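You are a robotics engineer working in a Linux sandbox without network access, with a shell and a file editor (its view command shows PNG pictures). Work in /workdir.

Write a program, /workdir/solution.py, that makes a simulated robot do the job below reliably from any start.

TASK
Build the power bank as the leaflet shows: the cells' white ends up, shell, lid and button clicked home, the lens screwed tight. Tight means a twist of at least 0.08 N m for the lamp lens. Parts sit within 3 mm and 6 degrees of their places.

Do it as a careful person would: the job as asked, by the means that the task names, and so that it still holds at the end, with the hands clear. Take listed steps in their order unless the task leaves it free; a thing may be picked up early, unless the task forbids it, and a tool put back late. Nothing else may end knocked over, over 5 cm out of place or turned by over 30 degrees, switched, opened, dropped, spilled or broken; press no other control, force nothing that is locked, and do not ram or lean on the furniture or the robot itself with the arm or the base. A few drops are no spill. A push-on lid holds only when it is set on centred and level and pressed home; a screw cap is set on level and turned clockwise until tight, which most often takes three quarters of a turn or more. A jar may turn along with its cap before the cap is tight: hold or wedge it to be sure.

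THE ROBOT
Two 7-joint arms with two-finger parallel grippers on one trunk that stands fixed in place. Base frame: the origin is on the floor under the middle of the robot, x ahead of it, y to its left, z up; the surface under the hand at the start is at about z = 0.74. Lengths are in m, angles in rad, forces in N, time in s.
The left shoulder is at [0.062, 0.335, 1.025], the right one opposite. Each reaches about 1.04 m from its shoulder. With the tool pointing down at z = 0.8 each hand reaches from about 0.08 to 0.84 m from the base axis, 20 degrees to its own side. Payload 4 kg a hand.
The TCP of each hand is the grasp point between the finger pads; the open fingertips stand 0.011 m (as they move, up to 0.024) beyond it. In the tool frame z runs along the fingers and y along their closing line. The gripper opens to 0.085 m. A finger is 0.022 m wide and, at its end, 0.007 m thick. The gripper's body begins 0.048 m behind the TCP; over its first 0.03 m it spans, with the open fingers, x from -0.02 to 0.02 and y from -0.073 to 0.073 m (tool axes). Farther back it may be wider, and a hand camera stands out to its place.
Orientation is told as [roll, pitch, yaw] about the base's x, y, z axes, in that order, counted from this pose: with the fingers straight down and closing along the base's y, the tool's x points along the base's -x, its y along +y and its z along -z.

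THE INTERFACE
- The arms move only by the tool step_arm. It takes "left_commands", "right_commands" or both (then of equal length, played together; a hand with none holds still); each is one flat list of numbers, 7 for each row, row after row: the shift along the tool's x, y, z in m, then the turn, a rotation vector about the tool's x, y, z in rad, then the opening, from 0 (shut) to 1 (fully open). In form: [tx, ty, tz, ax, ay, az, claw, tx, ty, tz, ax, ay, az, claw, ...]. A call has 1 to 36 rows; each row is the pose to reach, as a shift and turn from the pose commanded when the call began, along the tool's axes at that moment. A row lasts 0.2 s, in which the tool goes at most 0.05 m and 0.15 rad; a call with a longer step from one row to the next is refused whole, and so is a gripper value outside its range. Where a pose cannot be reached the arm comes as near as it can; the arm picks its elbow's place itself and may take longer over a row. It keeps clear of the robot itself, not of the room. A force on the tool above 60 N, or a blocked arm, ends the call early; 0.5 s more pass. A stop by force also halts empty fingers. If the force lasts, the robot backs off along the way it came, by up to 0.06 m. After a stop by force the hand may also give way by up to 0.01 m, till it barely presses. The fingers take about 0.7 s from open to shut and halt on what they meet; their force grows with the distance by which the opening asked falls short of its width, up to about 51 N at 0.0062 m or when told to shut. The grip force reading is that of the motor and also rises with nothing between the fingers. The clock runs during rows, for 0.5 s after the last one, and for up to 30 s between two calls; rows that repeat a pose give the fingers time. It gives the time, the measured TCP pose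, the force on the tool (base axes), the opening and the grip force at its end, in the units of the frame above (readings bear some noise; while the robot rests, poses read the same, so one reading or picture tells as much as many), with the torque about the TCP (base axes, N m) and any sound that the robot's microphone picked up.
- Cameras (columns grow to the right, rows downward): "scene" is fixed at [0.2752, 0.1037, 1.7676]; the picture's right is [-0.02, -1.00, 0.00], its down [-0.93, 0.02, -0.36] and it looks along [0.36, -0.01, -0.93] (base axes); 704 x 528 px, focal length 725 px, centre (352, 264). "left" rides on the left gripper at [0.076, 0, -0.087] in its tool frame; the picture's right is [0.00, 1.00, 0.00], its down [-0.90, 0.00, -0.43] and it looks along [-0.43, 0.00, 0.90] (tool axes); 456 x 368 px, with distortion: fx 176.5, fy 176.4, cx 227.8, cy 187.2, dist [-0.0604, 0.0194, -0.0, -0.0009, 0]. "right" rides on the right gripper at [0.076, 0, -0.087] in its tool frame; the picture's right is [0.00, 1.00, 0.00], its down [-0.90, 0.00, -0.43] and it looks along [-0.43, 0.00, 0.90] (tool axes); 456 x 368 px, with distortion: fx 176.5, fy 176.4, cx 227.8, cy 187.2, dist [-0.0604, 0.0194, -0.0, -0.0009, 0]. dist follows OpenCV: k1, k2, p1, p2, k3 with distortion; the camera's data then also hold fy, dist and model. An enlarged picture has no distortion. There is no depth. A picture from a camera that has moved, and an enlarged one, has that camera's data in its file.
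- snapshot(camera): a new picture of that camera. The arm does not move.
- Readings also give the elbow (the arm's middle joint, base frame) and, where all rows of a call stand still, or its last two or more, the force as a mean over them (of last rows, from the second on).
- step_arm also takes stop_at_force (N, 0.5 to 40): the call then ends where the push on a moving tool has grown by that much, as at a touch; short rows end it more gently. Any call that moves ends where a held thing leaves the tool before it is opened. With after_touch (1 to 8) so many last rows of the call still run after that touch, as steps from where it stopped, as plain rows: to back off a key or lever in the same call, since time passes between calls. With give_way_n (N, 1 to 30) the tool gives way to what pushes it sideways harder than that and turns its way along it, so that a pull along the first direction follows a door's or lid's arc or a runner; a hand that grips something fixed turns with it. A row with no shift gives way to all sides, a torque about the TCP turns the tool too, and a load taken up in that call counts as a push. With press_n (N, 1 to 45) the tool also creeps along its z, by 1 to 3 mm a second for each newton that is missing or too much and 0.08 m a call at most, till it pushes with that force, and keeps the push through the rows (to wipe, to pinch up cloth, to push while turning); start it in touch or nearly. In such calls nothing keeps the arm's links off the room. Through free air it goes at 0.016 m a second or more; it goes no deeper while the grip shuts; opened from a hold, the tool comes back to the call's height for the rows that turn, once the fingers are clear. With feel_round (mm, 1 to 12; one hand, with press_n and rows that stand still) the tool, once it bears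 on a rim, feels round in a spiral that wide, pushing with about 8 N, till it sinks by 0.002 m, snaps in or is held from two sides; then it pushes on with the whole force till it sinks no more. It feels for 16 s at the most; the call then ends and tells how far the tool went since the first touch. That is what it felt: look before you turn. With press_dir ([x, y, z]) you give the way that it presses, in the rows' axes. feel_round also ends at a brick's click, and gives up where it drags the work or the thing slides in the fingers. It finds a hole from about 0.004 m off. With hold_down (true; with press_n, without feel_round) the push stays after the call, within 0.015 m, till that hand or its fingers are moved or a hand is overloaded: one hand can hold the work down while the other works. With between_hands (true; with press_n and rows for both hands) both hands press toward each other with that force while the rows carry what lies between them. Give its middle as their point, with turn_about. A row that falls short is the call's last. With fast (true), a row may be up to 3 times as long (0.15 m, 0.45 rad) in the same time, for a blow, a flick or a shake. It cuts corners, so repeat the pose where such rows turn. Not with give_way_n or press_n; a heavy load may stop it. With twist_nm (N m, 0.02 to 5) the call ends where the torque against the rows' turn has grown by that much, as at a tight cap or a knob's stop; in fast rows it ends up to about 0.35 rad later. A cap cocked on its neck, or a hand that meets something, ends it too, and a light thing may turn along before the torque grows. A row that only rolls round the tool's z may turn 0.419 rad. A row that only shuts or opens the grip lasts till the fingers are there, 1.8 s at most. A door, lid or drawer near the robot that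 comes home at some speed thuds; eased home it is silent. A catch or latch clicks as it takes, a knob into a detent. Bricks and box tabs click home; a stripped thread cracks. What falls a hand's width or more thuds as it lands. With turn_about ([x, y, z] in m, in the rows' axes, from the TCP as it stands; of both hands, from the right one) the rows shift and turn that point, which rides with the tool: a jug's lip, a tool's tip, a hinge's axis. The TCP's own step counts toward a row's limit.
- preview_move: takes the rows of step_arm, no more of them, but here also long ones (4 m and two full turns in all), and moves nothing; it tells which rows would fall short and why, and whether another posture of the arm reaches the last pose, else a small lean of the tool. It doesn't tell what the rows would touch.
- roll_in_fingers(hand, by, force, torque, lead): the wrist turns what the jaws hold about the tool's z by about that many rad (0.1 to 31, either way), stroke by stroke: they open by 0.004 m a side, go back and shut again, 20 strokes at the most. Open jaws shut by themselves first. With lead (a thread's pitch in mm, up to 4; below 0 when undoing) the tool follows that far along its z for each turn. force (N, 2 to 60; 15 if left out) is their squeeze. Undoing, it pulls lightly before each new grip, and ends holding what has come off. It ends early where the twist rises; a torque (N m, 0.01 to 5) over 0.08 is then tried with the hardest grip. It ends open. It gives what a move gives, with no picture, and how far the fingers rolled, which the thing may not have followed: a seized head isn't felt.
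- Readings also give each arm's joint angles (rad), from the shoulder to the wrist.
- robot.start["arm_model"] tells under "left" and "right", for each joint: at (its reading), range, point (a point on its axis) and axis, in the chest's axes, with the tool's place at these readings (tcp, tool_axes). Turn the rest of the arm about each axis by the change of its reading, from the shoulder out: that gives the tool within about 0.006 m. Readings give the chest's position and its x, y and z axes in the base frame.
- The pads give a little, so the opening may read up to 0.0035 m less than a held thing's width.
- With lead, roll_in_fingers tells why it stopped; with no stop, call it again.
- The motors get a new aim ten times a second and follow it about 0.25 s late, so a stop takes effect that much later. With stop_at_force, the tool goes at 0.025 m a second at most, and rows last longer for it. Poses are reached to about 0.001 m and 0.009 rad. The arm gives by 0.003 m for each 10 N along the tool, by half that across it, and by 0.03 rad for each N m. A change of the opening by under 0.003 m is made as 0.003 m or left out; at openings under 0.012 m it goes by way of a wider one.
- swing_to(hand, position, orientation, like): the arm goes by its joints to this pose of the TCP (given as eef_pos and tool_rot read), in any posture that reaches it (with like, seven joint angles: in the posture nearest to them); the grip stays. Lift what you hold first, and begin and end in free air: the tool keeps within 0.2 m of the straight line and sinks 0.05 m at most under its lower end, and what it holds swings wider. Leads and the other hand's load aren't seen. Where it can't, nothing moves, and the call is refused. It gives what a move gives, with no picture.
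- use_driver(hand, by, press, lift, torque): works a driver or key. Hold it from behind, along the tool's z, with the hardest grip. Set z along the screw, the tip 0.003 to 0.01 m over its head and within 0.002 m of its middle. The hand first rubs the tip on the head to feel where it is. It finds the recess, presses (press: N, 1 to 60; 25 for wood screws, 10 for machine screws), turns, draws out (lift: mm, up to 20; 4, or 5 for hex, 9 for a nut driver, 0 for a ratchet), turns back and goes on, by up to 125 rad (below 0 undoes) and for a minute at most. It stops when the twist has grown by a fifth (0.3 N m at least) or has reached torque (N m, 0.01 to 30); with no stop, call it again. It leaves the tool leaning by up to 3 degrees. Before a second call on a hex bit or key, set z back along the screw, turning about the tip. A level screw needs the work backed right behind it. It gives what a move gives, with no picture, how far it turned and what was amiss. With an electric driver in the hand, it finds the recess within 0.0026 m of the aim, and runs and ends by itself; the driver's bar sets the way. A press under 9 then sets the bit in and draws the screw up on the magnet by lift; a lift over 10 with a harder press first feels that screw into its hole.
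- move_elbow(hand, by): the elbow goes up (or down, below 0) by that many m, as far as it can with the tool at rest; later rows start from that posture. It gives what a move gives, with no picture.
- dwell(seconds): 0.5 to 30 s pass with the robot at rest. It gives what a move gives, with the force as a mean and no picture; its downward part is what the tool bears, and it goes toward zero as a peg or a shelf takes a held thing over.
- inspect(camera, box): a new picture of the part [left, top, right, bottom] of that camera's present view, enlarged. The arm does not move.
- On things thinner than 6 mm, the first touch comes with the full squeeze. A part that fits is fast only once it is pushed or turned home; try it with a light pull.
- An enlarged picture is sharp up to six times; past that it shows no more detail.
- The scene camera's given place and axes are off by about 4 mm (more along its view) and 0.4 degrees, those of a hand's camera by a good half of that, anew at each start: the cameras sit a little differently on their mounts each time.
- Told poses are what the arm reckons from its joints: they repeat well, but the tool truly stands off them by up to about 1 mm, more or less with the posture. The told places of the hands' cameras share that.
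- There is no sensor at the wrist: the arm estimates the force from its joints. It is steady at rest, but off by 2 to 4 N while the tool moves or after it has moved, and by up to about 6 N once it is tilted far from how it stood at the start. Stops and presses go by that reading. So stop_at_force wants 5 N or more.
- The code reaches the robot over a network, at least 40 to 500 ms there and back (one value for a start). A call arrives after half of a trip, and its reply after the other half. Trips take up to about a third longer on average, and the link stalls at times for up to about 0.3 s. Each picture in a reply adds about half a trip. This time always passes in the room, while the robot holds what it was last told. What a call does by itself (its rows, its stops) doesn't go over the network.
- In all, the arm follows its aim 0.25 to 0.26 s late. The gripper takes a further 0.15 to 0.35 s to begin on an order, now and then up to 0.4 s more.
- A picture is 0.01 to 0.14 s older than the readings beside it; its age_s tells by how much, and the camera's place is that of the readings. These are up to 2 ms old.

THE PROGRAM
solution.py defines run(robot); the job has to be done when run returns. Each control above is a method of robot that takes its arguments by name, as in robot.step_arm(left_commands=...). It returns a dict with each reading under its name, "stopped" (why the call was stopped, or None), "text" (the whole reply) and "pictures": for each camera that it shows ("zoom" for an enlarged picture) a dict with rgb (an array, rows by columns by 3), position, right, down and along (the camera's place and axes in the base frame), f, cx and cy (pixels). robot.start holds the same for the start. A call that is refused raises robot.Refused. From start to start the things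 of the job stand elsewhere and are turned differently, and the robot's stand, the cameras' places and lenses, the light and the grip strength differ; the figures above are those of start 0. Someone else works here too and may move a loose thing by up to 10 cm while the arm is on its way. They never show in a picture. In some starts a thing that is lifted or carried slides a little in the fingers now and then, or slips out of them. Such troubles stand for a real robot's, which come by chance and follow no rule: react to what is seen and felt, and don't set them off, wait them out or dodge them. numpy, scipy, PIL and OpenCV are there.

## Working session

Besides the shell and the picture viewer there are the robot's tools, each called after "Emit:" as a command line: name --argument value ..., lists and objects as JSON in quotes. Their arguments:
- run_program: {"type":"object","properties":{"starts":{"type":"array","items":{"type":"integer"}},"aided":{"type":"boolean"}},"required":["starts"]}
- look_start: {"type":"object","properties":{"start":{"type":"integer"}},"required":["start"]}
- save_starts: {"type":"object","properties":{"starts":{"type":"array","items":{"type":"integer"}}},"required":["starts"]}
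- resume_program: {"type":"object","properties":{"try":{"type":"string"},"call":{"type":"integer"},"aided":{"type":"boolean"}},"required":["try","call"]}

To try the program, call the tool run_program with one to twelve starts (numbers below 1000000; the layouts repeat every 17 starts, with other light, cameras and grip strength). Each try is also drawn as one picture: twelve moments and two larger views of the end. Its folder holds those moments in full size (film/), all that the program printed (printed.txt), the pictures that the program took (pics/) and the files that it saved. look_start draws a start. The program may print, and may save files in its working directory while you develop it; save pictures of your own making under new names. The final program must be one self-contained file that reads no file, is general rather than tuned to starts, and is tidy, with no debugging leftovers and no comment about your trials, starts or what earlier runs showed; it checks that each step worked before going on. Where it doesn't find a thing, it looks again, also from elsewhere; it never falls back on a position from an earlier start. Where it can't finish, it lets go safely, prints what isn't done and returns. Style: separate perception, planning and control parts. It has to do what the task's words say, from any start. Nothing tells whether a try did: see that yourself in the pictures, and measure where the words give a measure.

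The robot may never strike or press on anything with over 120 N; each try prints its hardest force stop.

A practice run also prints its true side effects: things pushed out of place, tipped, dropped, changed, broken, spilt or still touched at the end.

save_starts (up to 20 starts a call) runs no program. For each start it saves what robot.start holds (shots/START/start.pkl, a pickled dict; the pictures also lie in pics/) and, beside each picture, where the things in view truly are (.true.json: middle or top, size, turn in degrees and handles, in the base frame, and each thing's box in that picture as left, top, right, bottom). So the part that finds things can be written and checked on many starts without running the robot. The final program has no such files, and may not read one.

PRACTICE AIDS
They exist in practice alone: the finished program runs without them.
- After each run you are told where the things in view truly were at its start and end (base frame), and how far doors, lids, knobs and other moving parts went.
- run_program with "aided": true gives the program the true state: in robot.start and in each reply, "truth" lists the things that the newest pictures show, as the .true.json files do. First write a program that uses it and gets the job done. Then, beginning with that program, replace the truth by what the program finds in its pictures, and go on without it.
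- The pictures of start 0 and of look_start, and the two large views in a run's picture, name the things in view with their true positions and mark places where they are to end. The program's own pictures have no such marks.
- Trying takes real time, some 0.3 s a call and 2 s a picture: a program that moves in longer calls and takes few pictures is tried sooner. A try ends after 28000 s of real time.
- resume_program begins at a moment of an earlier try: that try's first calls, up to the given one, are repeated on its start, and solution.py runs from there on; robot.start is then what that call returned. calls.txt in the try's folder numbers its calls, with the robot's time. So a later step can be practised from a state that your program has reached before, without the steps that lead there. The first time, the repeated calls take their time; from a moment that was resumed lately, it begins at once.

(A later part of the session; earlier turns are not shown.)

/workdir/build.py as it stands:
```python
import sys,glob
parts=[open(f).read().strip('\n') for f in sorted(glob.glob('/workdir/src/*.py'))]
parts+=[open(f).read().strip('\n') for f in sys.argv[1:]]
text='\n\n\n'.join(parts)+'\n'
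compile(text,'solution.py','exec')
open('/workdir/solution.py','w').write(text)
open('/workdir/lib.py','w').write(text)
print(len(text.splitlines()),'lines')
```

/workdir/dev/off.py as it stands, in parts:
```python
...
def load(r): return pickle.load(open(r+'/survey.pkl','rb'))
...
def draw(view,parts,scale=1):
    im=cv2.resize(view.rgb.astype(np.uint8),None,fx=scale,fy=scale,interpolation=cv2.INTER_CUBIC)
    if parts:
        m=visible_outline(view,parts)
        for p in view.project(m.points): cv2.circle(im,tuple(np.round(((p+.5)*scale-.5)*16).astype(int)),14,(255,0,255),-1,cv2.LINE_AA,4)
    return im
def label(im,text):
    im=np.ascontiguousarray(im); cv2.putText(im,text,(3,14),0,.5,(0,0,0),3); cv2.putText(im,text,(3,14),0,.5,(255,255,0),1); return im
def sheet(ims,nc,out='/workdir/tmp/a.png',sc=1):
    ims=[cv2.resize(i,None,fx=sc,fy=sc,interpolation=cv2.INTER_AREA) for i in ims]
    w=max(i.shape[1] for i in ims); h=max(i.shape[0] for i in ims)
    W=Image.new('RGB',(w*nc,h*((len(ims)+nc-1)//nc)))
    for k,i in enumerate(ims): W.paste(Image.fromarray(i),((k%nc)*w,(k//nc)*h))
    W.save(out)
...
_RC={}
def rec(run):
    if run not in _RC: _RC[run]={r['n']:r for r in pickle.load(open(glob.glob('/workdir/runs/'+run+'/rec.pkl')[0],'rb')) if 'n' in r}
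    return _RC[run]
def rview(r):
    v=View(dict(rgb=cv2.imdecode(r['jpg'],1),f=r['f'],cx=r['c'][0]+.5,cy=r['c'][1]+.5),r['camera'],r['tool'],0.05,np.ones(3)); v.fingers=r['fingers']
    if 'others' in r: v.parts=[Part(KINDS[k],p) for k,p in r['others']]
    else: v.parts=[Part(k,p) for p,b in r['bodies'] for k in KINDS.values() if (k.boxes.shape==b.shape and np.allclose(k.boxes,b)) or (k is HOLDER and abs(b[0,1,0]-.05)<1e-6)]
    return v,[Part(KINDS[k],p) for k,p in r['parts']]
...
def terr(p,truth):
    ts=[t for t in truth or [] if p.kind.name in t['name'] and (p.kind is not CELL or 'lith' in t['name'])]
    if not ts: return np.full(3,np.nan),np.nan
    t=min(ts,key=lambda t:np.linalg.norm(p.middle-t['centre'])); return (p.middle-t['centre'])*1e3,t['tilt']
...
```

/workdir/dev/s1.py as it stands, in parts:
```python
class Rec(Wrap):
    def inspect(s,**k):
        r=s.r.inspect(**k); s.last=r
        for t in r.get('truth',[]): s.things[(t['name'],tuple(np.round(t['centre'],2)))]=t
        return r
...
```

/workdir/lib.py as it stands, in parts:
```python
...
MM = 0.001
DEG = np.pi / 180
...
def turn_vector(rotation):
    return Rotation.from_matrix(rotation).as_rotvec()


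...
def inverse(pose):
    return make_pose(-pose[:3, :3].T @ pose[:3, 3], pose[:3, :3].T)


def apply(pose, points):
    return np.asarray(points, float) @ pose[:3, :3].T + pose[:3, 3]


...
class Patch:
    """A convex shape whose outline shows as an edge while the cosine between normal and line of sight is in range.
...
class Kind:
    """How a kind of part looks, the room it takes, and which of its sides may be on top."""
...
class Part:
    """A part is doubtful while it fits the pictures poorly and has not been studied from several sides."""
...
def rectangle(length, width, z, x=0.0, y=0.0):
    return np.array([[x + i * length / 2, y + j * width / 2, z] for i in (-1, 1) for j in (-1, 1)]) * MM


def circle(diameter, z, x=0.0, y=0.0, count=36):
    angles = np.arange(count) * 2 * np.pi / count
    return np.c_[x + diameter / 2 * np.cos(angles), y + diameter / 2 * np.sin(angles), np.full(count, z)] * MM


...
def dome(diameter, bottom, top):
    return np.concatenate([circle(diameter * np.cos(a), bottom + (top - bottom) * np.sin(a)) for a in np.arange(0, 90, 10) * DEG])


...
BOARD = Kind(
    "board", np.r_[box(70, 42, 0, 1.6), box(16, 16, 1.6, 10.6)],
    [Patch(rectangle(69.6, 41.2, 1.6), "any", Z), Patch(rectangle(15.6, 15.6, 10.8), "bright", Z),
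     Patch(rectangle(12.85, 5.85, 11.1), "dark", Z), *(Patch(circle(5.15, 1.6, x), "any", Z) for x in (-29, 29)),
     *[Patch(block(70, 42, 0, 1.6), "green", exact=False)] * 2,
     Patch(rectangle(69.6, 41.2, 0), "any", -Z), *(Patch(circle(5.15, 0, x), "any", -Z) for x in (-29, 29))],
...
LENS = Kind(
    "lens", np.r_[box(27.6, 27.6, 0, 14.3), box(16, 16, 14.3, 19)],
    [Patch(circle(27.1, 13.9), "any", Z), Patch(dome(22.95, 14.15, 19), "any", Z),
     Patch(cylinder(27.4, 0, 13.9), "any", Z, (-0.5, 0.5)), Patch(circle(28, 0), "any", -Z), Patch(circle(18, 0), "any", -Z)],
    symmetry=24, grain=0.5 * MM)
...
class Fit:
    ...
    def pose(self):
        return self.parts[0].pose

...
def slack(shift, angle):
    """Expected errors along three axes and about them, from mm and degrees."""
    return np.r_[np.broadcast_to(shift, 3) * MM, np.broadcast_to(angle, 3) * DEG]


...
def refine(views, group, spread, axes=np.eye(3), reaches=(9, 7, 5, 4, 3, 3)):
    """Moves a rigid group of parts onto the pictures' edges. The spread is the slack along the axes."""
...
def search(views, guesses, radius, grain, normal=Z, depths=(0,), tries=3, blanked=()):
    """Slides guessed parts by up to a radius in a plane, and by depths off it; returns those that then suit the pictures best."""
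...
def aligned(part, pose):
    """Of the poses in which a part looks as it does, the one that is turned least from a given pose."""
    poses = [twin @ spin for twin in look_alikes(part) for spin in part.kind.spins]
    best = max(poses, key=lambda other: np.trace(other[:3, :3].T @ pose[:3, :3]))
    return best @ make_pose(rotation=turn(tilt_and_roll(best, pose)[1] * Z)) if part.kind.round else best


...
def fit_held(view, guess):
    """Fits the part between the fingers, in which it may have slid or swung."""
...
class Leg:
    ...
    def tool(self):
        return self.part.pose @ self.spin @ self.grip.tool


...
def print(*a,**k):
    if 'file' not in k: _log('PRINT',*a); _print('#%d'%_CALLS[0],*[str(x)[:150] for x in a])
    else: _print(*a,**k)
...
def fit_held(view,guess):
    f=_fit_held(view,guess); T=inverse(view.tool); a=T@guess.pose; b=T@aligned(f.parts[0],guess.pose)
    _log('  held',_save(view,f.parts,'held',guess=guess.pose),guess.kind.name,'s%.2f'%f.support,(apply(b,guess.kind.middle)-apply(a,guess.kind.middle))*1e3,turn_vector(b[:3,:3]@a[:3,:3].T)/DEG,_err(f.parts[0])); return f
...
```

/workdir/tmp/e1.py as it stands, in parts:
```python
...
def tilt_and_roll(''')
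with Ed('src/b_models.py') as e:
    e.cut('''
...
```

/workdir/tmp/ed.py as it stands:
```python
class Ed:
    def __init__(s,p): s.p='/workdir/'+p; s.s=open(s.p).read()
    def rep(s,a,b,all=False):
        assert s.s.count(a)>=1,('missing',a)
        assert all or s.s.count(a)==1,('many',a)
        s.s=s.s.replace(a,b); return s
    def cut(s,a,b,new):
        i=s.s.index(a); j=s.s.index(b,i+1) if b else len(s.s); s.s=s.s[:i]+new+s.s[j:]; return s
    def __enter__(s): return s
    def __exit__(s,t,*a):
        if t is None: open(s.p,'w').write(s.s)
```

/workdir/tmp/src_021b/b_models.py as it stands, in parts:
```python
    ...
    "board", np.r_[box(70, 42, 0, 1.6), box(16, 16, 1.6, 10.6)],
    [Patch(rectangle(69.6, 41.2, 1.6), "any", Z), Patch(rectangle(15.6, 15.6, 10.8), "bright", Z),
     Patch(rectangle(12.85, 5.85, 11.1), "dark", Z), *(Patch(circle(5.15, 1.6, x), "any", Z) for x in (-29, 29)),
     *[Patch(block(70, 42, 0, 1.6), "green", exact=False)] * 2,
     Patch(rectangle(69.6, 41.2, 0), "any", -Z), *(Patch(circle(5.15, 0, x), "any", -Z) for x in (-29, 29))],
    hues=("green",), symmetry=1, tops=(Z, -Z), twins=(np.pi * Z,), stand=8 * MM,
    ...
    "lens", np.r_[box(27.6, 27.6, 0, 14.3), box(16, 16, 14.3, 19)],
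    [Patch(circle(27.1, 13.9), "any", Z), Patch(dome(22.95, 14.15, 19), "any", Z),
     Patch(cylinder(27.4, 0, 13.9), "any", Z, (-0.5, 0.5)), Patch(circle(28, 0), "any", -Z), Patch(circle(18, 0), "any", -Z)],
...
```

View /workdir/runs/022_start51/film.png

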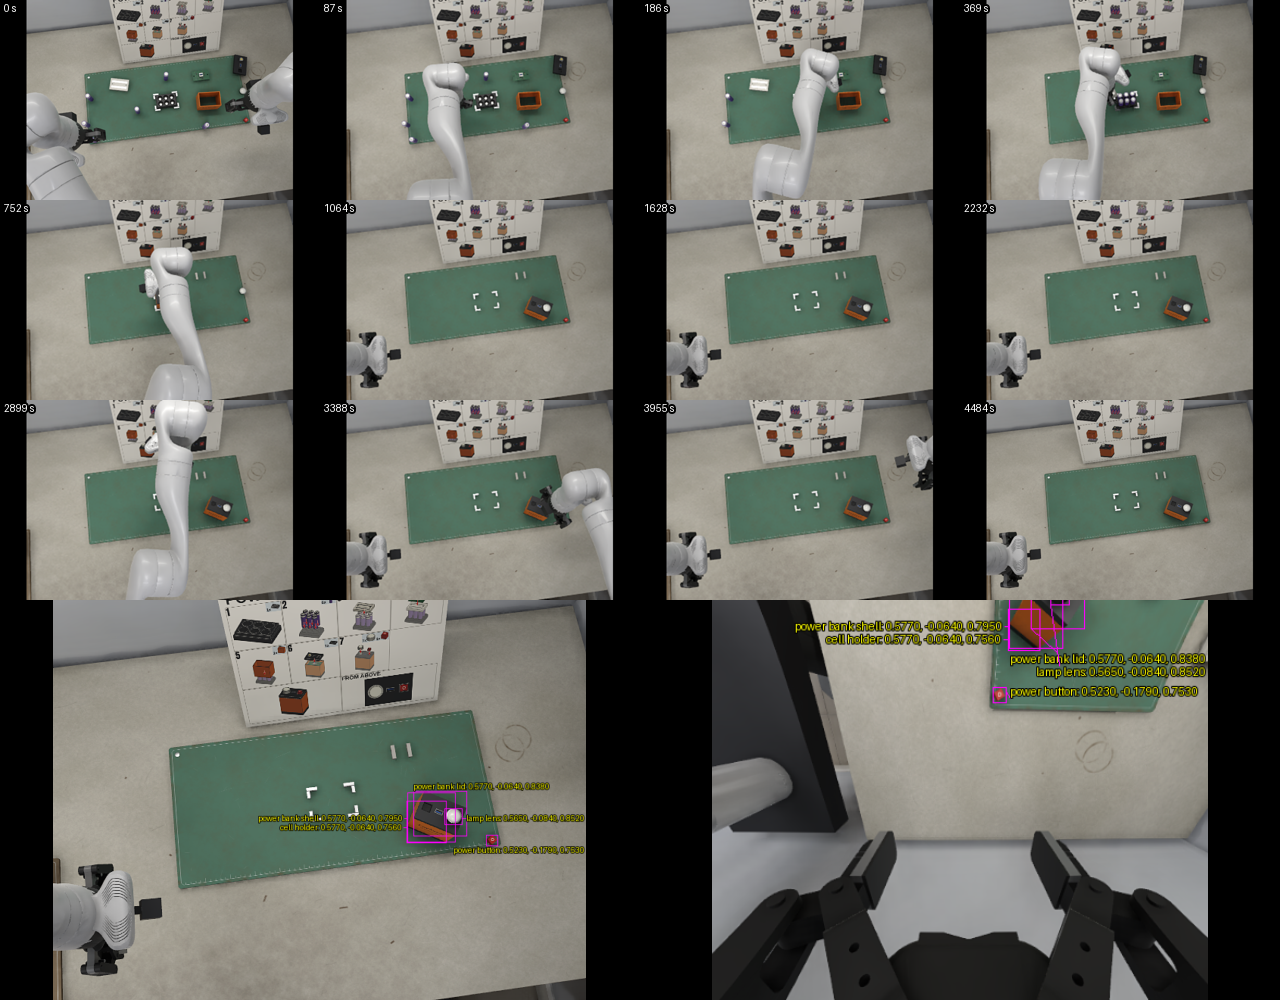

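```bash
cd /workdir && grep -H -B2 "rolled" runs/0{16,17,18,20,22}_*/trace.txt | grep -E "rolled|feel" | sed 's/runs.//; s/.trace.txt//; s/  */ /g' | cut -c1-140 | tail -50; grep -h -B1 rolled runs/022_start61/trace.txt; ls runs/022_start51; grep -n -i "roll" runs/007*/printed.txt runs/008*/printed.txt runs/009*/printed.txt runs/010*/printed.txt | head -20 | cut -c1-400
```

```text
016_start0- 301 620 feel True l left [-0.3 0.2 1.9] F [ 0.1 -0.1 3.6] w28.0 q [ 0.4 0.9 0.2 1.1 -0.2 1.2 0.1]
016_start0: 304 682 rolled 11.903 6 [0.6461, 0.1543, 0.8703] [0.3304, -0.2808, 1.0792]
016_start11- 407 862 feel True l left [-0.1 0. 1.6] F [-1.6 0.9 3.9] w27.5 q [ 0.3 0.9 -0.1 1. 0.1 1.2 -0.2]
016_start11: 410 925 rolled 12.078 6 [0.6454, 0.1015, 0.8726] [0.3302, -0.3315, 1.0802]
016_start2- 437 917 feel True r left [-0.4 0.2 1.9] F [-1.6 -0.1 4.5] w27.6 q [ 0.6 0.8 0.2 1.2 -0.1 1.1 0.1]
016_start2: 440 979 rolled 12.078 6 [0.3304, 0.4004, 1.079] [0.5956, -0.046, 0.8705]
016_start6- 419 992 feel True l left [-0.3 0. 2.3] F [0.1 0.8 2.4] w27.6 q [ 0.3 0.9 -0.1 1. 0.1 1.2 -0.1]
016_start6: 422 1054 rolled 12.078 6 [0.6456, 0.1025, 0.8696] [0.3288, -0.3269, 1.0797]
016_start8- 529 1112 feel True l left [-0.3 0.1 1.9] F [-2.2 2.6 4.5] w28.1 q [ 0.4 0.9 0. 1. 0. 1.2 -0.1]
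016_start8: 532 1174 rolled 11.903 6 [0.6447, 0.1027, 0.8684] [0.3296, -0.3303, 1.081]
018_start35: 384 904 rolled 11.903 6 [0.6454, 0.1031, 0.8677] [0.4604, -0.3291, 1.0307]
018_start37: 367 833 rolled 12.078 6 [0.5962, 0.1536, 0.8679] [0.4609, -0.2788, 1.0311]
018_start41: 368 833 rolled 12.409 7 [0.4505, 0.4807, 1.0284] [0.6459, 0.0038, 0.8681]
018_start43: 326 716 rolled 11.903 6 [0.5957, 0.1042, 0.8711] [0.4599, -0.33, 1.0298]
018_start44: 479 1153 rolled 11.903 6 [0.5959, 0.0538, 0.8712] [0.4604, -0.3776, 1.0302]
018_start46: 378 762 rolled 11.903 6 [0.6459, 0.1023, 0.8704] [0.4608, -0.3306, 1.0303]
018_start47: 360 757 rolled 11.903 6 [0.5948, 0.1018, 0.8693] [0.4602, -0.3315, 1.0303]
020_start52- 471 955 feel True l left [-0.3 0.2 2.2] F [-0.7 0.7 3.5] w27.5 q [ 0.5 0.9 0.2 1. -0.2 1.2 -0. ]
020_start52: 474 1016 rolled 11.903 6 [0.6456, 0.1032, 0.8708] [0.46, -0.3312, 1.0298]
020_start58- 436 841 feel True r left [-0.2 0.4 2.7] F [-0.3 0.3 4.5] w27.6 q [ 0.6 1. 0.2 0.8 -0.2 1.3 0.1]
020_start58: 439 911 rolled 12.409 7 [0.4504, 0.4796, 1.0299] [0.6464, 0.0026, 0.8713]
020_start60- 375 669 feel True l left [-0.5 0.8 2.2] F [-0.9 -0.3 3.4] w27.7 q [ 0.4 0.8 0.1 1.3 -0.1 1.1 0.2]
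020_start60: 378 730 rolled 11.903 6 [0.5959, 0.1027, 0.8702] [0.4605, -0.3322, 1.0301]
022_start51- 395 842 feel True l left [0.7 0.2 4.8] F [0.2 0.8 5.5] w27.5 q [ 0.4 0.8 0.1 1.1 -0.1 1.2 0. ]
022_start51: 398 910 rolled 15.708 6 [0.6462, 0.1522, 0.8669] [0.4595, -0.2807, 1.03]
022_start61- 372 770 feel True l left [-0.1 0.2 0.9] F [-2.2 -0.6 3.3] w28.0 q [ 0.5 0.8 0.1 1.2 -0.1 1.1 0.1]
022_start61: 375 832 rolled 11.903 6 [0.5956, 0.0541, 0.8701] [0.4601, -0.3803, 1.03]
022_start62- 460 1031 feel True l left [-0.5 0.4 1.5] F [-1.6 0.2 1.9] w27.6 q [ 0.4 0.9 0.1 1. -0.1 1.2 -0. ]
022_start62: 463 1092 rolled 11.903 6 [0.6449, 0.1029, 0.8712] [0.46, -0.3308, 1.0301]
022_start63- 400 795 feel True l left [ 1.1 -0.7 4.6] F [-0.7 -0.4 5.7] w27.6 q [ 0.4 0.9 0.1 1.1 -0.1 1.2 -0. ]
022_start63: 403 857 rolled 11.903 6 [0.6455, 0.1035, 0.8658] [0.4598, -0.3309, 1.03]
 375   832     reply roll_in_fingers the twist at the wrist rose to the torque asked for []
 375   832     rolled 11.903 6 [0.5956, 0.0541, 0.8701] [0.4601, -0.3803, 1.03]
calls.txt
film
film.png
pics
printed.txt
rec.pkl
solution.py
trace.txt
runs/009_start13/printed.txt:16:roll 1.2   r [594.7 102.8 871.3] w41.2 F [ 0.3 -0.8 -0.2] t 392.2  fingers rolled: 12.008 | strokes: 5
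runs/009_start13/printed.txt:17:{'stopped': None, 'time': 392.2, 'fingers rolled': 12.008, 'strokes': 5, 'pictures': {}}
runs/010_start13/printed.txt:1:roll 0.2   r [595.3 103.3 872.3] w41.2 F [ 0.6 -1.1 -1.2] t 405.6  fingers rolled: 0.367 | strokes: 2 | stopped: the twist at the wrist rose to the torque asked for
runs/010_start13/printed.txt:2:{'stopped': 'the twist at the wrist rose to the torque asked for', 'time': 405.6, 'fingers rolled': 0.367, 'strokes': 2, 'pictures': {}} [0.06, 0.03, 0.15]
runs/010_start13/printed.txt:26:fingers rolled: 0.367
```

```bash
cd /workdir && python3 - <<'E'
import glob,re,collections,numpy as np
np.set_printoptions(precision=1,suppress=True,linewidth=200)
D=collections.defaultdict(list); H=collections.defaultdict(list)
for f in sorted(glob.glob('runs/01[689]_*/trace.txt')+glob.glob('runs/02[02]_*/trace.txt')):
    L=open(f).read().split('\n')
    for i,l in enumerate(L):
        if ' held <' in l and i+1<len(L):
            k=l.split('> ')[1].split()[0]
            v=[np.array(x.split(),float) for x in re.findall(r'\[([^\]]*)\]',l)]
            nx=[x for x in L[i+1:i+4] if ' feel ' in x]
            if not nx or len(v)<3: continue
            fe=np.array(re.findall(r'\[([^\]]*)\]',nx[0])[0].split(),float)
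            prev=[x for x in L[:i] if ' LEG ' in x][-1]
            if 'seat' not in prev and 'final' not in prev and 'True' not in prev and f>'runs/022': continue
            D[k].append((f.split('/')[1],float(re.search(r' s([\d.]+)',l).group(1)),v[0],v[1],v[2],fe))
for k,r in D.items():
    A=np.array([np.r_[x[2],x[4],x[5]] for x in r]); print(k,len(r),'median',np.median(A,0),'mad',np.median(abs(A-np.median(A,0)),0)*1.48)
    print('   left z',np.sort(A[:,-1])[[0,1,2,-8,-7,-6,-5,-4,-3,-2,-1]] if len(A)>8 else A[:,-1])
for x in D['lens']: print(*x)
E
```

```text
cell 211 median [-0.2  0.   0.5  0.   0.1 -0.5  0.2 -0.1  2.4] mad [0.4 0.3 0.4 0.6 0.7 0.4 0.3 0.3 0.4]
   left z [0.6 0.7 0.8 3.1 3.1 3.1 3.2 4.6 4.7 4.9 5. ]
cover 32 median [-0.2  0.   0.4  0.1 -0.1  0.2  0.5 -0.2  3.2] mad [0.5 0.  0.4 0.5 0.7 0.4 0.2 0.3 0.6]
   left z [2.2 2.2 2.2 3.4 3.5 3.6 3.6 3.7 3.8 3.9 4.2]
board 36 median [ 0.6  0.  -0.2  0.1 -0.1  0.9  0.4  0.1  3.4] mad [0.7 0.  1.3 0.6 1.2 0.8 0.3 0.6 0.4]
   left z [1.2 1.8 1.9 3.9 3.9 4.  4.1 4.1 4.3 4.4 9.7]
shell 50 median [-0.1  0.   0.6 -0.1 -0.2 -0.2  0.2  0.2  2. ] mad [0.3 0.1 0.5 0.5 0.7 0.6 0.4 0.4 0.6]
   left z [1.1 1.2 1.2 2.6 2.6 2.7 2.8 2.9 2.9 3.  3.2]
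lid 28 median [-0.2  0.   0.5 -0.1 -0.2 -0.2  0.3  0.   2.5] mad [0.5 0.  0.5 0.5 0.5 0.4 0.1 0.3 0.8]
   left z [1.2 1.3 1.3 3.1 3.1 3.1 3.2 3.2 3.2 3.2 3.4]
lens 46 median [-0.8  0.   0.8 -0.8  0.1 -1.1  0.1  0.2  1.6] mad [0.6 0.  0.7 0.7 0.5 0.6 0.4 0.3 1. ]
   left z [0.1 0.7 0.8 2.4 2.5 2.7 2.7 3.6 4.6 4.8 6.2]
button 27 median [ 0.   0.  -0.2  0.2 -0.1  0.3  0.5 -0.1  3.3] mad [0.4 0.  0.4 0.6 0.6 0.4 0.3 0.4 0.7]
   left z [1.2 1.6 1.7 3.5 3.7 3.7 3.8 3.9 4.  5.7 6.6]
016_start0 0.86 [-1.4 -0.   0.9] [ 1.2 -1.5 -0. ] [-0.7  0.4 -0.9] [-0.2  0.3  1.6]
016_start0 0.76 [-0.6 -0.   1.1] [-0.1 -0.4 -0. ] [-0.7  0.7 -1.5] [-0.3  0.2  1.9]
016_start11 0.8 [-0.7 -0.1  0.2] [ 0.3 -2.6  0.1] [-0.4 -0.2 -0.6] [0.3 0.7 1.8]
016_start11 0.75 [-0.6  0.   0.1] [0. 0. 0.] [-1.1 -1.  -0.4] [-0.1  0.   1.6]
016_start2 0.79 [-0.4  0.4 -0.7] [-0.8 -3.3  0.4] [0.4 0.4 0.7] [-0.1 -0.4  3.6]
016_start2 0.85 [-0.9 -0.   1.3] [ 0.1 -2.7  0. ] [-1.2  0.1 -0.5] [-0.4  0.2  1.9]
016_start6 0.84 [-1.1  0.   0.5] [-0.1 -1.8 -0. ] [-0.3 -0.9 -0.5] [ 0.8 -0.2  1.7]
016_start6 0.76 [-1.  -0.  -0.2] [-0.2 -0.5  0. ] [-0.   0.3 -1.1] [-0.3  0.   2.3]
016_start8 0.85 [0.1 0.  0.3] [-0.3 -1.8 -0.1] [ 0.1 -0.9 -0.8] [0.1 0.8 1.7]
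016_start8 0.8 [-0.3 -0.   0.2] [ 0.1 -0.8 -0. ] [-0.1  0.9 -2.1] [-0.3  0.1  1.9]
018_start35 0.74 [-1.2 -0.   0.7] [-0.  -0.8 -0. ] [-0.4  0.2 -1.1] [-0.5 -0.2  2.7]
018_start37 0.64 [ 2.5  1.6 -3.2] [ 3.9  2.3 -0. ] [2.2 1.  3. ] [0.2 0.4 6.2]
018_start37 0.75 [-0.7 -0.   0.7] [-0.  -0.1 -0. ] [-0.5  0.1  0.2] [-0.6  0.1  2.5]
018_start41 0.83 [-0.4 -0.  -0.1] [-0.3 -0.1 -0.1] [-0.2 -1.1 -1.1] [ 0.1 -0.1  1.5]
018_start41 0.82 [-0.3  0.   0.5] [-0.7 -1.8 -0. ] [-0.5 -0.7 -1. ] [-0.6 -0.3  2.4]
018_start43 0.79 [ 0.1 -0.  -0.6] [-0.2 -0.2  0. ] [-0.7  1.3 -1.2] [-0.2  0.3  2.3]
018_start44 0.76 [-0.7 -0.   0.4] [ 0.  -0.4  0. ] [ 0.5 -0.  -0.3] [-0.1  0.3  2.2]
018_start46 0.77 [-0.   0.   0.4] [-0.1 -0.1 -0. ] [ 0.6 -0.4 -0.4] [0.2 0.4 2.3]
018_start47 0.82 [-0.8 -0.   0.3] [-0.6 -1.2 -0. ] [-1.3 -0.1 -0.2] [0.1 0.2 2.2]
018_start47 0.75 [-0.4  0.   0.2] [-0.5 -1.  -0. ] [-0.5 -0.1 -1. ] [0.1 0.6 2.1]
019_start48 0.83 [-1.  -0.1  0.1] [ 0.1 -2.1  0. ] [-1.   0.7 -1.2] [ 0.  -0.3  0.9]
019_start48 0.86 [-1.3 -0.   1.5] [ 0.1 -2.  -0. ] [-1.   0.3 -1.5] [ 0.1 -0.   1. ]
019_start48 0.82 [-0.8 -0.   0.6] [ 0.3 -1.5 -0. ] [-1.5  0.4 -1. ] [0.3 0.  1.1]
019_start48 0.86 [-1.9 -0.   1.2] [ 0.3 -2.1  0. ] [-1.6  0.9 -1.5] [0.3 0.2 0.8]
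019_start48 0.82 [-0.9 -0.   1.7] [ 0.1 -1.7 -0. ] [-1.3  0.6 -1.1] [0.3 0.3 0.9]
019_start48 0.89 [-0.9  0.   1.2] [-0.1 -2.6 -0. ] [-0.8  0.3 -2. ] [ 0.3 -0.3  1. ]
020_start51 0.82 [-1.4 -0.   1. ] [ 0.2 -1.9  0. ] [-1.4 -0.5 -1.6] [ 0.6 -0.1  1.3]
020_start51 0.85 [-1.5 -0.   1.1] [ 0.3 -1.9  0. ] [-1.6 -0.3 -1.6] [-0.8 -0.1  0.9]
020_start51 0.81 [-1.3 -0.   1.6] [-0.2 -2.2  0. ] [-1.2  0.3 -1.1] [ 0.2 -0.1  0.7]
020_start51 0.86 [-1.7 -0.   1.5] [ 0.2 -2.7  0. ] [-1.2 -0.2 -2. ] [ 0.1 -0.   1. ]
020_start51 0.82 [-1.6 -0.   1.2] [-0.  -1.9 -0. ] [-1.8 -0.4 -1. ] [ 0.5 -0.2  1.2]
020_start51 0.89 [-1.  -0.1  0.9] [-0.2 -2.7  0. ] [-1.  -0.1 -1.4] [ 0.1 -0.2  0.9]
020_start51 0.83 [-0.5 -0.1  1.4] [-0.1 -2.  -0. ] [-1.6 -0.1 -1.9] [ 0.4 -0.2  0.8]
020_start51 0.86 [-1.2 -0.1  0.8] [ 0.5 -2.5 -0. ] [-1.2  0.2 -1.1] [-0.   0.7  1.5]
020_start51 0.83 [-0.6  0.   1.4] [-0.2 -2.4 -0. ] [-1.7 -0.4 -1.2] [0.8 0.2 1.3]
020_start51 0.87 [-1.  -0.   1.3] [ 0.1 -2.2 -0. ] [-1.4 -0.1 -0.9] [ 0.6 -0.2  0.8]
020_start51 0.83 [-1.2 -0.   0.8] [ 0.3 -2.3  0. ] [-0.8  0.1 -1.7] [-0.1  0.2  0.9]
020_start51 0.87 [-2.8 -0.   1.4] [ 0.6 -3.9  0. ] [-1.9  0.  -1.9] [-0.   0.3  0.1]
020_start52 0.75 [ 0.2  0.  -0.3] [-0.4 -0.6  0. ] [-0.2 -0.9 -0.7] [-0.3  0.2  2.2]
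020_start58 0.78 [ 0.3 -0.   0.3] [ 0.4 -2.8  0.1] [-0.6 -0.3 -0.6] [0.8 0.6 1.7]
020_start58 0.88 [-0.4  0.1  1.8] [-0.5 -1.6  0. ] [-0.2  0.5 -0.2] [-0.2  0.4  2.7]
020_start60 0.69 [-0.6 -0.   0.8] [-0.2 -0.7  0. ] [ 0.5  0.6 -0.3] [-0.5  0.8  2.2]
022_start51 0.84 [-1.2 -0.1  1. ] [-0.3 -1.1 -0. ] [-1.3 -0.2 -1.1] [0.7 0.2 4.8]
022_start61 0.85 [-0.8 -0.1  1.7] [-0.6 -1.8  0. ] [-1.8  1.2 -1.1] [-0.1  0.2  0.9]
022_start62 0.87 [-0.5 -0.   1.1] [-0.3 -1.3 -0. ] [-1.3 -0.8 -0.7] [-0.5  0.4  1.5]
022_start63 0.87 [-0.5 -0.   1.1] [ 0.7 -1.5  0. ] [-0.5  0.6 -1.8] [ 1.1 -0.7  4.6]
```

```bash
cd /workdir && python3 build.py && cat > dev/t_lens.py <<'E'
import sys; sys.path.insert(0,'/workdir/dev')
from off import *
items=[]
for f in sorted(glob.glob('/workdir/runs/01[89]_*')+glob.glob('/workdir/runs/02[02]_*')):
    run=f.split('/')[-1]
    try: R=rec(run)
    except Exception: continue
    c=0
    for n,r in R.items():
        if r['tag']=='held' and r['parts'][0][0]=='lens' and c<2: items.append((run,n,r)); c+=1
pickle.dump(items,open('/workdir/tmp/lens_held.pkl','wb'))
ims=[]
for run,n,r in items[-6:]:
    v,p=rview(r); ims.append(label(draw(v,[Part(LENS,r['guess'])],1),'%s %d'%(run,n)))
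print(len(items)); sheet(ims,3)
E
python3 dev/t_lens.py
```

```text
2038 lines
24
```

View /workdir/tmp/a.png

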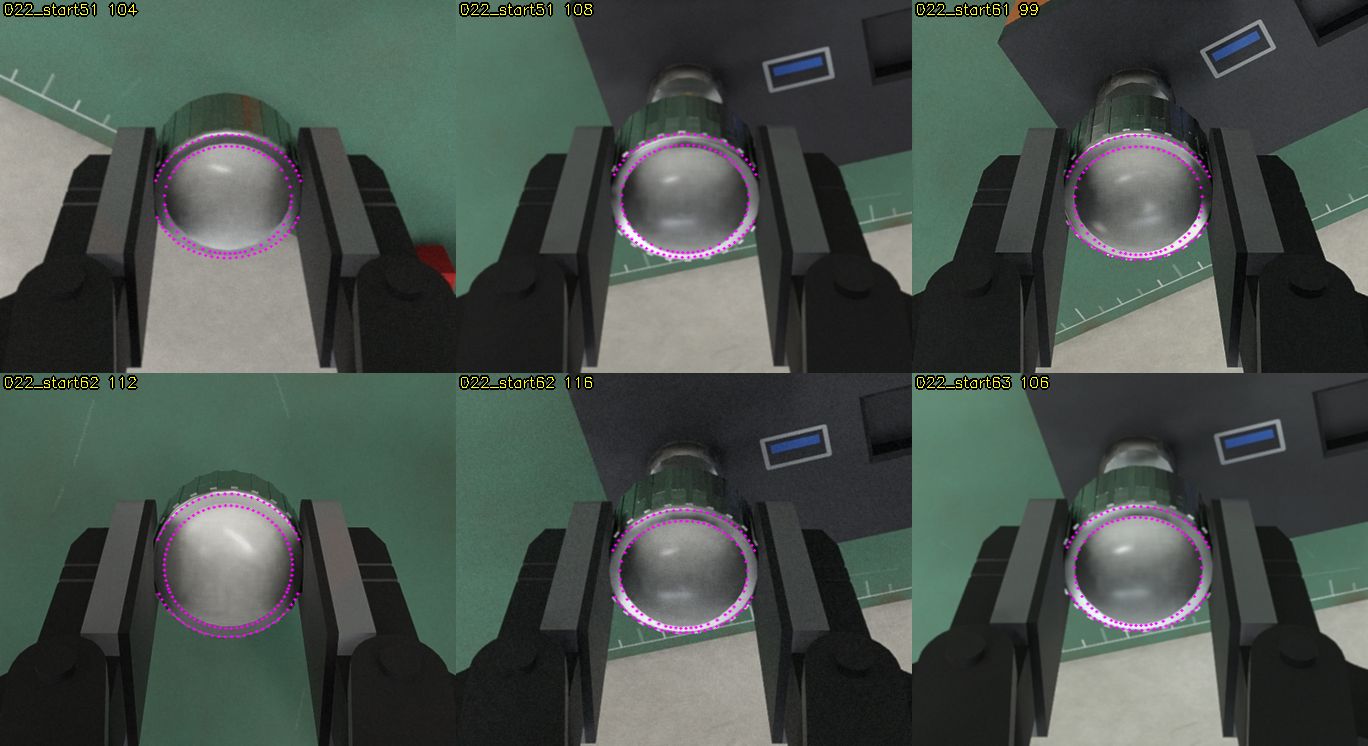

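```bash
cd /workdir && cat > dev/t_lens2.py <<'E'
import sys; sys.path.insert(0,'/workdir/dev')
from off import *
items=pickle.load(open('/workdir/tmp/lens_held.pkl','rb'))
V=[(rview(r)[0],r) for run,n,r in items]
def test(rim,rz,dd,db,dt):
    k=Kind("lens",LENS.boxes,[Patch(circle(rim,rz),"any",Z),Patch(dome(dd,db,dt),"any",Z),*LENS.patches[2:]],symmetry=24,grain=.5*MM)
    out=[]
    for v,r in V:
        g=Part(k,r['guess']); f=refine([v],[g],slack((2,.7,2),(1.5,5,1.5)),v.tool[:3,:3]); T=inverse(v.tool); a=T@g.pose; b=T@aligned(f.parts[0],g.pose)
        e=terr(f.parts[0],r['truth'])[0]
        out.append(np.r_[(apply(b,k.middle)-apply(a,k.middle))*1e3,turn_vector(b[:3,:3]@a[:3,:3].T)[1]/DEG,f.support,e@v.tool[:3,:3]])
    out=np.array(out); m=np.median(out,0); print((rim,rz,dd,db,dt),m,'mad',np.median(abs(out-m),0)[[0,2,3]]*1.48)
for p in [(27.1,13.9,22.95,14.15,19),(26.8,13.9,22.95,14.15,19),(27.1,13.9,22.7,14.15,19),(26.8,13.9,22.7,14.15,19),(26.8,14,22.7,14,19),(26.6,14,22.5,14,19),(26.8,13.7,22.7,14,19),(26.8,14,22.7,14,18.5),(26.8,14,22.7,14,19.5),(26.8,14,22.7,13.5,19),(27,13.5,22.7,14,19),(27,14,22.4,14,19),(26.5,14,22.7,14,19)]: test(*p)
E
python3 dev/t_lens2.py
```

```text
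(27.1, 13.9, 22.95, 14.15, 19) [-0.91 -0.03  1.06 -1.44  0.84 -0.92 -0.21  1.1 ] mad [0.52 0.89 0.64]
(26.8, 13.9, 22.95, 14.15, 19) [-0.56 -0.01  0.9  -1.75  0.81 -0.59 -0.19  0.99] mad [0.38 0.81 0.72]
(27.1, 13.9, 22.7, 14.15, 19) [ 0.06 -0.03  0.05 -0.71  0.85 -0.17 -0.25  0.13] mad [0.65 0.58 0.99]
(26.8, 13.9, 22.7, 14.15, 19) [-0.24 -0.04  0.23 -1.67  0.84 -0.2  -0.21  0.38] mad [0.46 0.76 0.65]
(26.8, 14, 22.7, 14, 19) [-0.13 -0.05  0.02 -0.88  0.84 -0.12 -0.24  0.09] mad [0.51 0.81 0.57]
(26.6, 14, 22.5, 14, 19) [ 0.38 -0.06 -0.74 -1.07  0.84  0.43 -0.26 -0.63] mad [0.44 0.83 0.55]
(26.8, 13.7, 22.7, 14, 19) [-0.28 -0.03  0.1  -1.82  0.84 -0.24 -0.21  0.23] mad [0.46 0.75 0.53]
(26.8, 14, 22.7, 14, 18.5) [ 0.03 -0.04 -0.17 -0.65  0.84 -0.08 -0.23 -0.05] mad [0.49 0.72 0.52]
(26.8, 14, 22.7, 14, 19.5) [-0.23 -0.05  0.28 -1.23  0.81 -0.21 -0.24  0.34] mad [0.46 0.77 0.82]
(26.8, 14, 22.7, 13.5, 19) [ 0.4  -0.03 -0.62  0.77  0.87  0.2  -0.23 -0.49] mad [0.58 0.71 0.54]
(27, 13.5, 22.7, 14, 19) [-0.31 -0.04 -0.04 -1.08  0.81 -0.32 -0.24  0.19] mad [0.54 0.9  0.64]
(27, 14, 22.4, 14, 19) [ 1.24 -0.03 -1.56  0.52  0.82  1.17 -0.23 -1.29] mad [0.6  0.83 0.71]
(26.5, 14, 22.7, 14, 19) [ 0.28 -0.04 -0.39 -0.55  0.81  0.14 -0.25 -0.1 ] mad [0.52 0.71 1.09]
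```

```bash
cd /workdir && sed -i '/^for p in \[/d' dev/t_lens2.py && cat >> dev/t_lens2.py <<'E'
for p in [(26.9,14,22.8,13.7,19),(27,14,22.8,13.6,19),(27,14,22.8,13.8,18.6),(26.9,14,22.8,13.8,18.7),(27,14,22.9,13.6,18.7),(27.1,14,22.8,13.8,18.8),(27,14.1,22.8,13.7,18.8)]: test(*p)
E
python3 dev/t_lens2.py
```

```text
(26.9, 14, 22.8, 13.7, 19) [-0.08 -0.03  0.    0.47  0.87 -0.22 -0.23  0.12] mad [0.6  0.75 0.51]
(27, 14, 22.8, 13.6, 19) [ 0.08 -0.03 -0.18  0.91  0.86 -0.08 -0.22 -0.06] mad [0.55 0.74 0.58]
(27, 14, 22.8, 13.8, 18.6) [-0.03 -0.03 -0.07  0.36  0.83 -0.21 -0.23  0.13] mad [0.57 0.62 0.49]
(26.9, 14, 22.8, 13.8, 18.7) [-0.07 -0.03  0.01  0.13  0.85 -0.26 -0.23  0.17] mad [0.61 0.77 0.56]
(27, 14, 22.9, 13.6, 18.7) [-0.15 -0.03  0.09  0.67  0.86 -0.41 -0.24  0.39] mad [0.59 0.73 0.75]
(27.1, 14, 22.8, 13.8, 18.8) [-0.1  -0.02 -0.02  0.37  0.81 -0.11 -0.22  0.1 ] mad [0.63 0.67 0.75]
(27, 14.1, 22.8, 13.7, 18.8) [ 0.24 -0.02 -0.15  1.06  0.85 -0.01 -0.22 -0.05] mad [0.45 0.65 0.63]
```

```bash
cd /workdir/tmp && python3 - <<'E'
from ed import Ed
with Ed('src/b_models.py') as e:
    e.rep('[Patch(circle(27.1, 13.9), "any", Z), Patch(dome(22.95, 14.15, 19), "any", Z),','[Patch(circle(26.9, 14), "any", Z), Patch(dome(22.8, 13.75, 19), "any", Z),')
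E
cd .. && python3 build.py && cat > dev/t_held.py <<'E'
import sys; sys.path.insert(0,'/workdir/dev')
from off import *
import collections
D=collections.defaultdict(list)
for f in sorted(glob.glob('/workdir/runs/01[8]_*')+glob.glob('/workdir/runs/02[02]_*')):
    run=f.split('/')[-1]; R=rec(run); last=None
    for n,r in R.items():
        if r['tag']=='built': v,p=rview(r); last=terr(p[0],r['truth'])[0],n
        if r['tag']=='held' and last and last[1]==n-1:
            v,p=rview(r); k=p[0].kind; g=Part(k,r['guess'])
            if k is LENS: p=fit_held(v,g).parts
            if v.tool[2,2]>-.99: continue
            A=v.tool[:3,:3]
            D[k.name].append(np.r_[(terr(g,r['truth'])[0]-last[0])@A,(terr(p[0],r['truth'])[0]-last[0])@A])
    from off import _RC; _RC.clear()
for k,a in D.items():
    a=np.array(a); a=a[np.isfinite(a).all(1)]; a=a[np.abs(a[:,0]-a[:,3])<2]
    print(k,len(a),'guess x %.2f+-%.2f fit x %.2f+-%.2f'%(a[:,0].mean(),a[:,0].std(),a[:,3].mean(),a[:,3].std()),'rms by blend',[round(float(np.sqrt(((a[:,0]*(1-w)+w*a[:,3])**2).mean())),2) for w in (0,.25,.5,.75,1)],'y %.2f+-%.2f'%(a[:,4].mean(),a[:,4].std()))
E
python3 dev/t_held.py; python3 - <<'E'
import pickle
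r=[x for x in pickle.load(open('/workdir/runs/022_start61/rec.pkl','rb')) if x.get('truth')][5]; print(r['truth'][0])
E
```

```text
2038 lines
cell 96 guess x 0.15+-0.54 fit x -0.13+-0.48 rms by blend [0.56, 0.5, 0.47, 0.47, 0.5] y -0.09+-0.46
cover 15 guess x 0.14+-0.79 fit x 0.03+-0.63 rms by blend [0.8, 0.74, 0.69, 0.65, 0.63] y 0.05+-0.46
board 16 guess x 0.83+-0.92 fit x 1.08+-0.48 rms by blend [1.24, 1.18, 1.14, 1.14, 1.18] y -0.15+-0.42
shell 15 guess x -0.06+-0.67 fit x -0.21+-0.53 rms by blend [0.67, 0.62, 0.58, 0.56, 0.57] y -0.02+-0.42
lid 14 guess x 0.23+-0.41 fit x 0.08+-0.42 rms by blend [0.47, 0.44, 0.42, 0.42, 0.42] y -0.03+-0.41
lens 14 guess x 0.26+-0.51 fit x 0.08+-0.48 rms by blend [0.57, 0.51, 0.47, 0.47, 0.49] y -0.20+-0.45
button 14 guess x -0.03+-0.38 fit x 0.14+-0.38 rms by blend [0.38, 0.36, 0.35, 0.37, 0.41] y -0.06+-0.53
{'name': 'lithium cell', 'centre': [0.523, 0.015, 0.778], 'size': [0.018, 0.018, 0.065], 'yaw': -88.0, 'tilt': 0, 'foot_top_z': [0.746, 0.811]}
```

```bash
cd /workdir && cat > dev/t_board.py <<'E'
import sys; sys.path.insert(0,'/workdir/dev')
from off import *
import off,os
if not os.path.exists('/workdir/tmp/board_held.pkl'):
    items=[]
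    for f in sorted(glob.glob('/workdir/runs/01[89]_*')+glob.glob('/workdir/runs/02[02]_*')):
        run=f.split('/')[-1]; R=rec(run)
        items+=[r for n,r in R.items() if r['tag'] in('held','identify','built') and r['parts'] and r['parts'][0][0]=='board' and r['parts'][0][1][2,2]>.99]
        off._RC.clear()
    pickle.dump(items,open('/workdir/tmp/board_held.pkl','wb'))
items=pickle.load(open('/workdir/tmp/board_held.pkl','rb'))
V=[(*rview(r),r) for r in items if r['tag']=='held']; print(len(V))
def test(L,W,U,uz,sl,sw,sz,hd,hx):
    k=Kind('board',BOARD.boxes,[Patch(rectangle(L,W,1.6),"any",Z),Patch(rectangle(U,U,uz),"bright",Z),Patch(rectangle(sl,sw,sz),"dark",Z),*(Patch(circle(hd,1.6,x),"any",Z) for x in (-hx,hx)),*BOARD.patches[5:]],symmetry=1)
    out=[]
    for v,p,r in V:
        g=Part(k,p[0].pose); f=refine([v],[g],slack((2,.7,2),(1.5,5,1.5)),v.tool[:3,:3],reaches=(4,3,3))
        out.append(np.r_[terr(f.parts[0],r['truth'])[0]@v.tool[:3,:3],(v.tool[:3,:3].T@f.pose[:3,2])[0]/DEG,f.support])
    out=np.array(out); m=np.nanmedian(out,0); print((L,W,U,uz,sl,sw,sz,hd,hx),m,'mad',np.nanmedian(abs(out-m),0)[[0,2,3]]*1.48)
for p in eval(sys.argv[1]): test(*p)
ims=[label(draw(v,p,1),'') for v,p,r in V[-3:]]; sheet(ims,3)
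E
python3 dev/t_board.py "[(69.6,41.2,15.6,10.8,12.85,5.85,11.1,5.15,29),(69.6,41.5,15.6,10.8,12.85,5.85,11.1,5.15,29),(70,42,16,10.6,13,6,10.9,5.2,29),(69.6,41.6,15.8,10.8,12.85,5.85,11.1,5.15,29),(69.6,41.2,15.6,11.1,12.85,5.85,11.4,5.15,29),(69.6,41.6,15.6,10.6,12.85,5.85,10.9,5.15,29),(70,41.6,15.8,10.6,13,6,10.9,5.15,29)]"
```

```text
29
(69.6, 41.2, 15.6, 10.8, 12.85, 5.85, 11.1, 5.15, 29) [ 0.87  0.06 -0.81  0.29  0.88] mad [0.81 1.09 1.08]
(69.6, 41.5, 15.6, 10.8, 12.85, 5.85, 11.1, 5.15, 29) [ 0.78  0.05 -0.36  0.67  0.88] mad [0.87 0.93 1.41]
(70, 42, 16, 10.6, 13, 6, 10.9, 5.2, 29) [0.33 0.05 0.15 0.52 0.89] mad [0.73 0.95 1.14]
(69.6, 41.6, 15.8, 10.8, 12.85, 5.85, 11.1, 5.15, 29) [ 0.72  0.05 -0.32  0.66  0.89] mad [0.9  0.95 1.41]
(69.6, 41.2, 15.6, 11.1, 12.85, 5.85, 11.4, 5.15, 29) [ 0.86  0.08 -0.64  0.37  0.87] mad [0.89 0.94 1.19]
(69.6, 41.6, 15.6, 10.6, 12.85, 5.85, 10.9, 5.15, 29) [ 0.71  0.05 -0.47  0.5   0.87] mad [0.82 0.96 1.27]
(70, 41.6, 15.8, 10.6, 13, 6, 10.9, 5.15, 29) [ 0.5   0.03 -0.15  0.36  0.89] mad [0.71 1.09 0.98]
```

View /workdir/tmp/a.png

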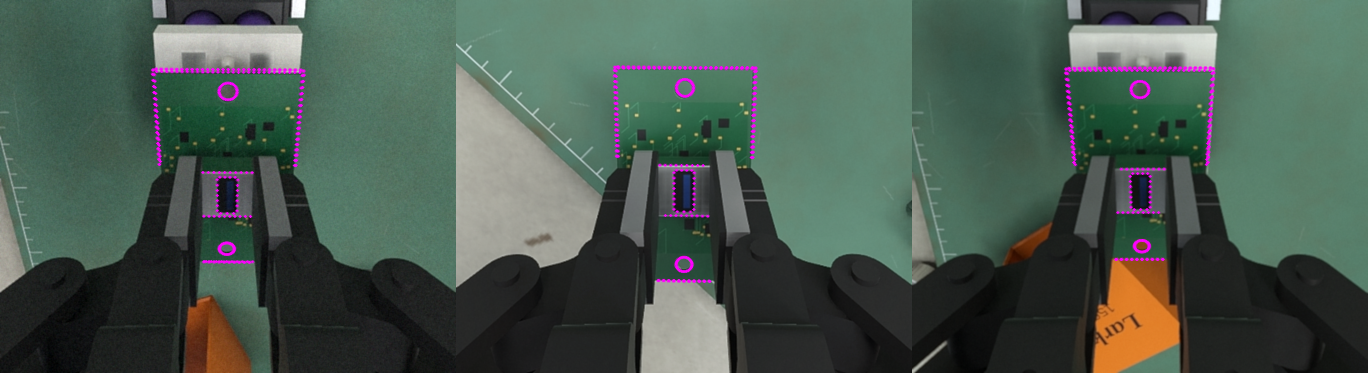

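```bash
cd /workdir/tmp && python3 - <<'E'
from ed import Ed
with Ed('src/b_models.py') as e:
    e.rep('''[Patch(rectangle(69.6, 41.2, 1.6), "any", Z), Patch(rectangle(15.6, 15.6, 10.8), "bright", Z),
     Patch(rectangle(12.85, 5.85, 11.1), "dark", Z), *(Patch(circle(5.15, 1.6, x), "any", Z) for x in (-29, 29)),''','''[Patch(rectangle(70, 42, 1.6), "any", Z), Patch(rectangle(16, 16, 10.6), "bright", Z),
     Patch(rectangle(13, 6, 10.9), "dark", Z), *(Patch(circle(5.2, 1.6, x), "any", Z) for x in (-29, 29)),''')
    e.rep('''Patch(rectangle(69.6, 41.2, 0), "any", -Z), *(Patch(circle(5.15, 0, x)''','''Patch(rectangle(70, 42, 0), "any", -Z), *(Patch(circle(5.2, 0, x)''')
E
cd .. && cat > solution.py <<'E'
import numpy as np
def run(robot):
    def roll(by,**k):
        r=robot.roll_in_fingers(hand='left',by=by,force=15,lead=float(np.sign(by)),**k)
        print(by,k,r['time'],r['left_eef_pos'],r['left_width'],r['left_force'],r.get('fingers rolled'),r.get('strokes'),r['stopped'],[l for l in r['text'].split('\n') if not l.startswith(('left_','right_','chest','time'))])
        return r
    print([l for l in robot.start['text'].split('\n') if not l.startswith(('left_','right_','chest','time'))])
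    roll(9.0,torque=.15)
    for i in range(3):
        r=roll(-20,torque=.5)
        if r['stopped']: break
    robot.inspect(camera='left',box=[150,100,300,220])
E
```

```text
(no output)
```

Emit:
resume_program --try "022_start51" --call 398 --aided true

```text
start 51: the program ran to its end; ended at 1007 s after 3 calls; force stops 0; side effects: pb lens is still touched; picture: runs/023_start51/film.png
truly, at the start (base frame, m): lithium cell middle [0.587, 0.458, 0.778], turned -87.0 degrees; lithium cell middle [0.518, -0.009, 0.778], turned -137.0 degrees; lithium cell middle [0.522, 0.434, 0.778], turned 77.0 degrees; lithium cell middle [0.616, 0.251, 0.778], turned -112.0 degrees; lithium cell middle [0.742, 0.118, 0.778], turned -96.0 degrees; lithium cell middle [0.694, 0.437, 0.778], turned 158.0 degrees; contact cover middle [0.74, 0.315, 0.755], turned -104.0 degrees; charging board middle [0.735, -0.03, 0.759], turned -90.0 degrees; power bank shell middle [0.615, -0.035, 0.783], turned -94.0 degrees; power bank lid middle [0.758, -0.204, 0.756], turned 164.0 degrees; power button middle [0.523, -0.179, 0.753], turned -148.0 degrees; lamp lens middle [0.644, -0.192, 0.755], turned -164.0 degrees; cell holder middle [0.645, 0.13, 0.756], turned -90.0 degrees; green work mat middle [0.66, 0.13, 0.747], turned -90.0 degrees
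truly, at the end (base frame, m): lithium cell middle [0.656, 0.154, 0.783], turned 170.0 degrees; lithium cell middle [0.633, 0.129, 0.783], turned -97.0 degrees; lithium cell middle [0.656, 0.105, 0.783], turned -25.0 degrees; lithium cell middle [0.656, 0.129, 0.783], turned -109.0 degrees; lithium cell middle [0.633, 0.105, 0.783], turned -6.0 degrees; lithium cell middle [0.633, 0.153, 0.783], turned 100.0 degrees; contact cover middle [0.645, 0.129, 0.818], turned 91.0 degrees; charging board middle [0.645, 0.13, 0.825], turned -89.0 degrees; power bank shell middle [0.645, 0.13, 0.795], turned -90.0 degrees; power bank lid middle [0.645, 0.13, 0.838], turned -90.0 degrees; power button middle [0.523, -0.179, 0.753], turned -148.0 degrees; lamp lens middle [0.644, 0.152, 0.859], turned -94.0 degrees; cell holder middle [0.645, 0.13, 0.756], turned -90.0 degrees; green work mat middle [0.66, 0.13, 0.747], turned -90.0 degrees; power bank leaflet middle [0.935, 0.082, 0.873], turned -89.0 degrees
['fingers rolled: 15.708', 'strokes: 6']
9.0 {'torque': 0.15} 946.8 [0.6457, 0.1518, 0.8666] 0.0412 [0.8, 0.3, 0.2] 3.159 4 the twist at the wrist rose to the torque asked for ['fingers rolled: 3.159', 'strokes: 4', 'stopped: the twist at the wrist rose to the torque asked for']
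-20 {'torque': 0.5} 1006.5 [0.6442, 0.1517, 0.8752] 0.0275 [0.7, 0.2, -0.6] -12.741 5 it has come off its thread and is still held ['fingers rolled: -12.741', 'strokes: 5', 'stopped: it has come off its thread and is still held']
```

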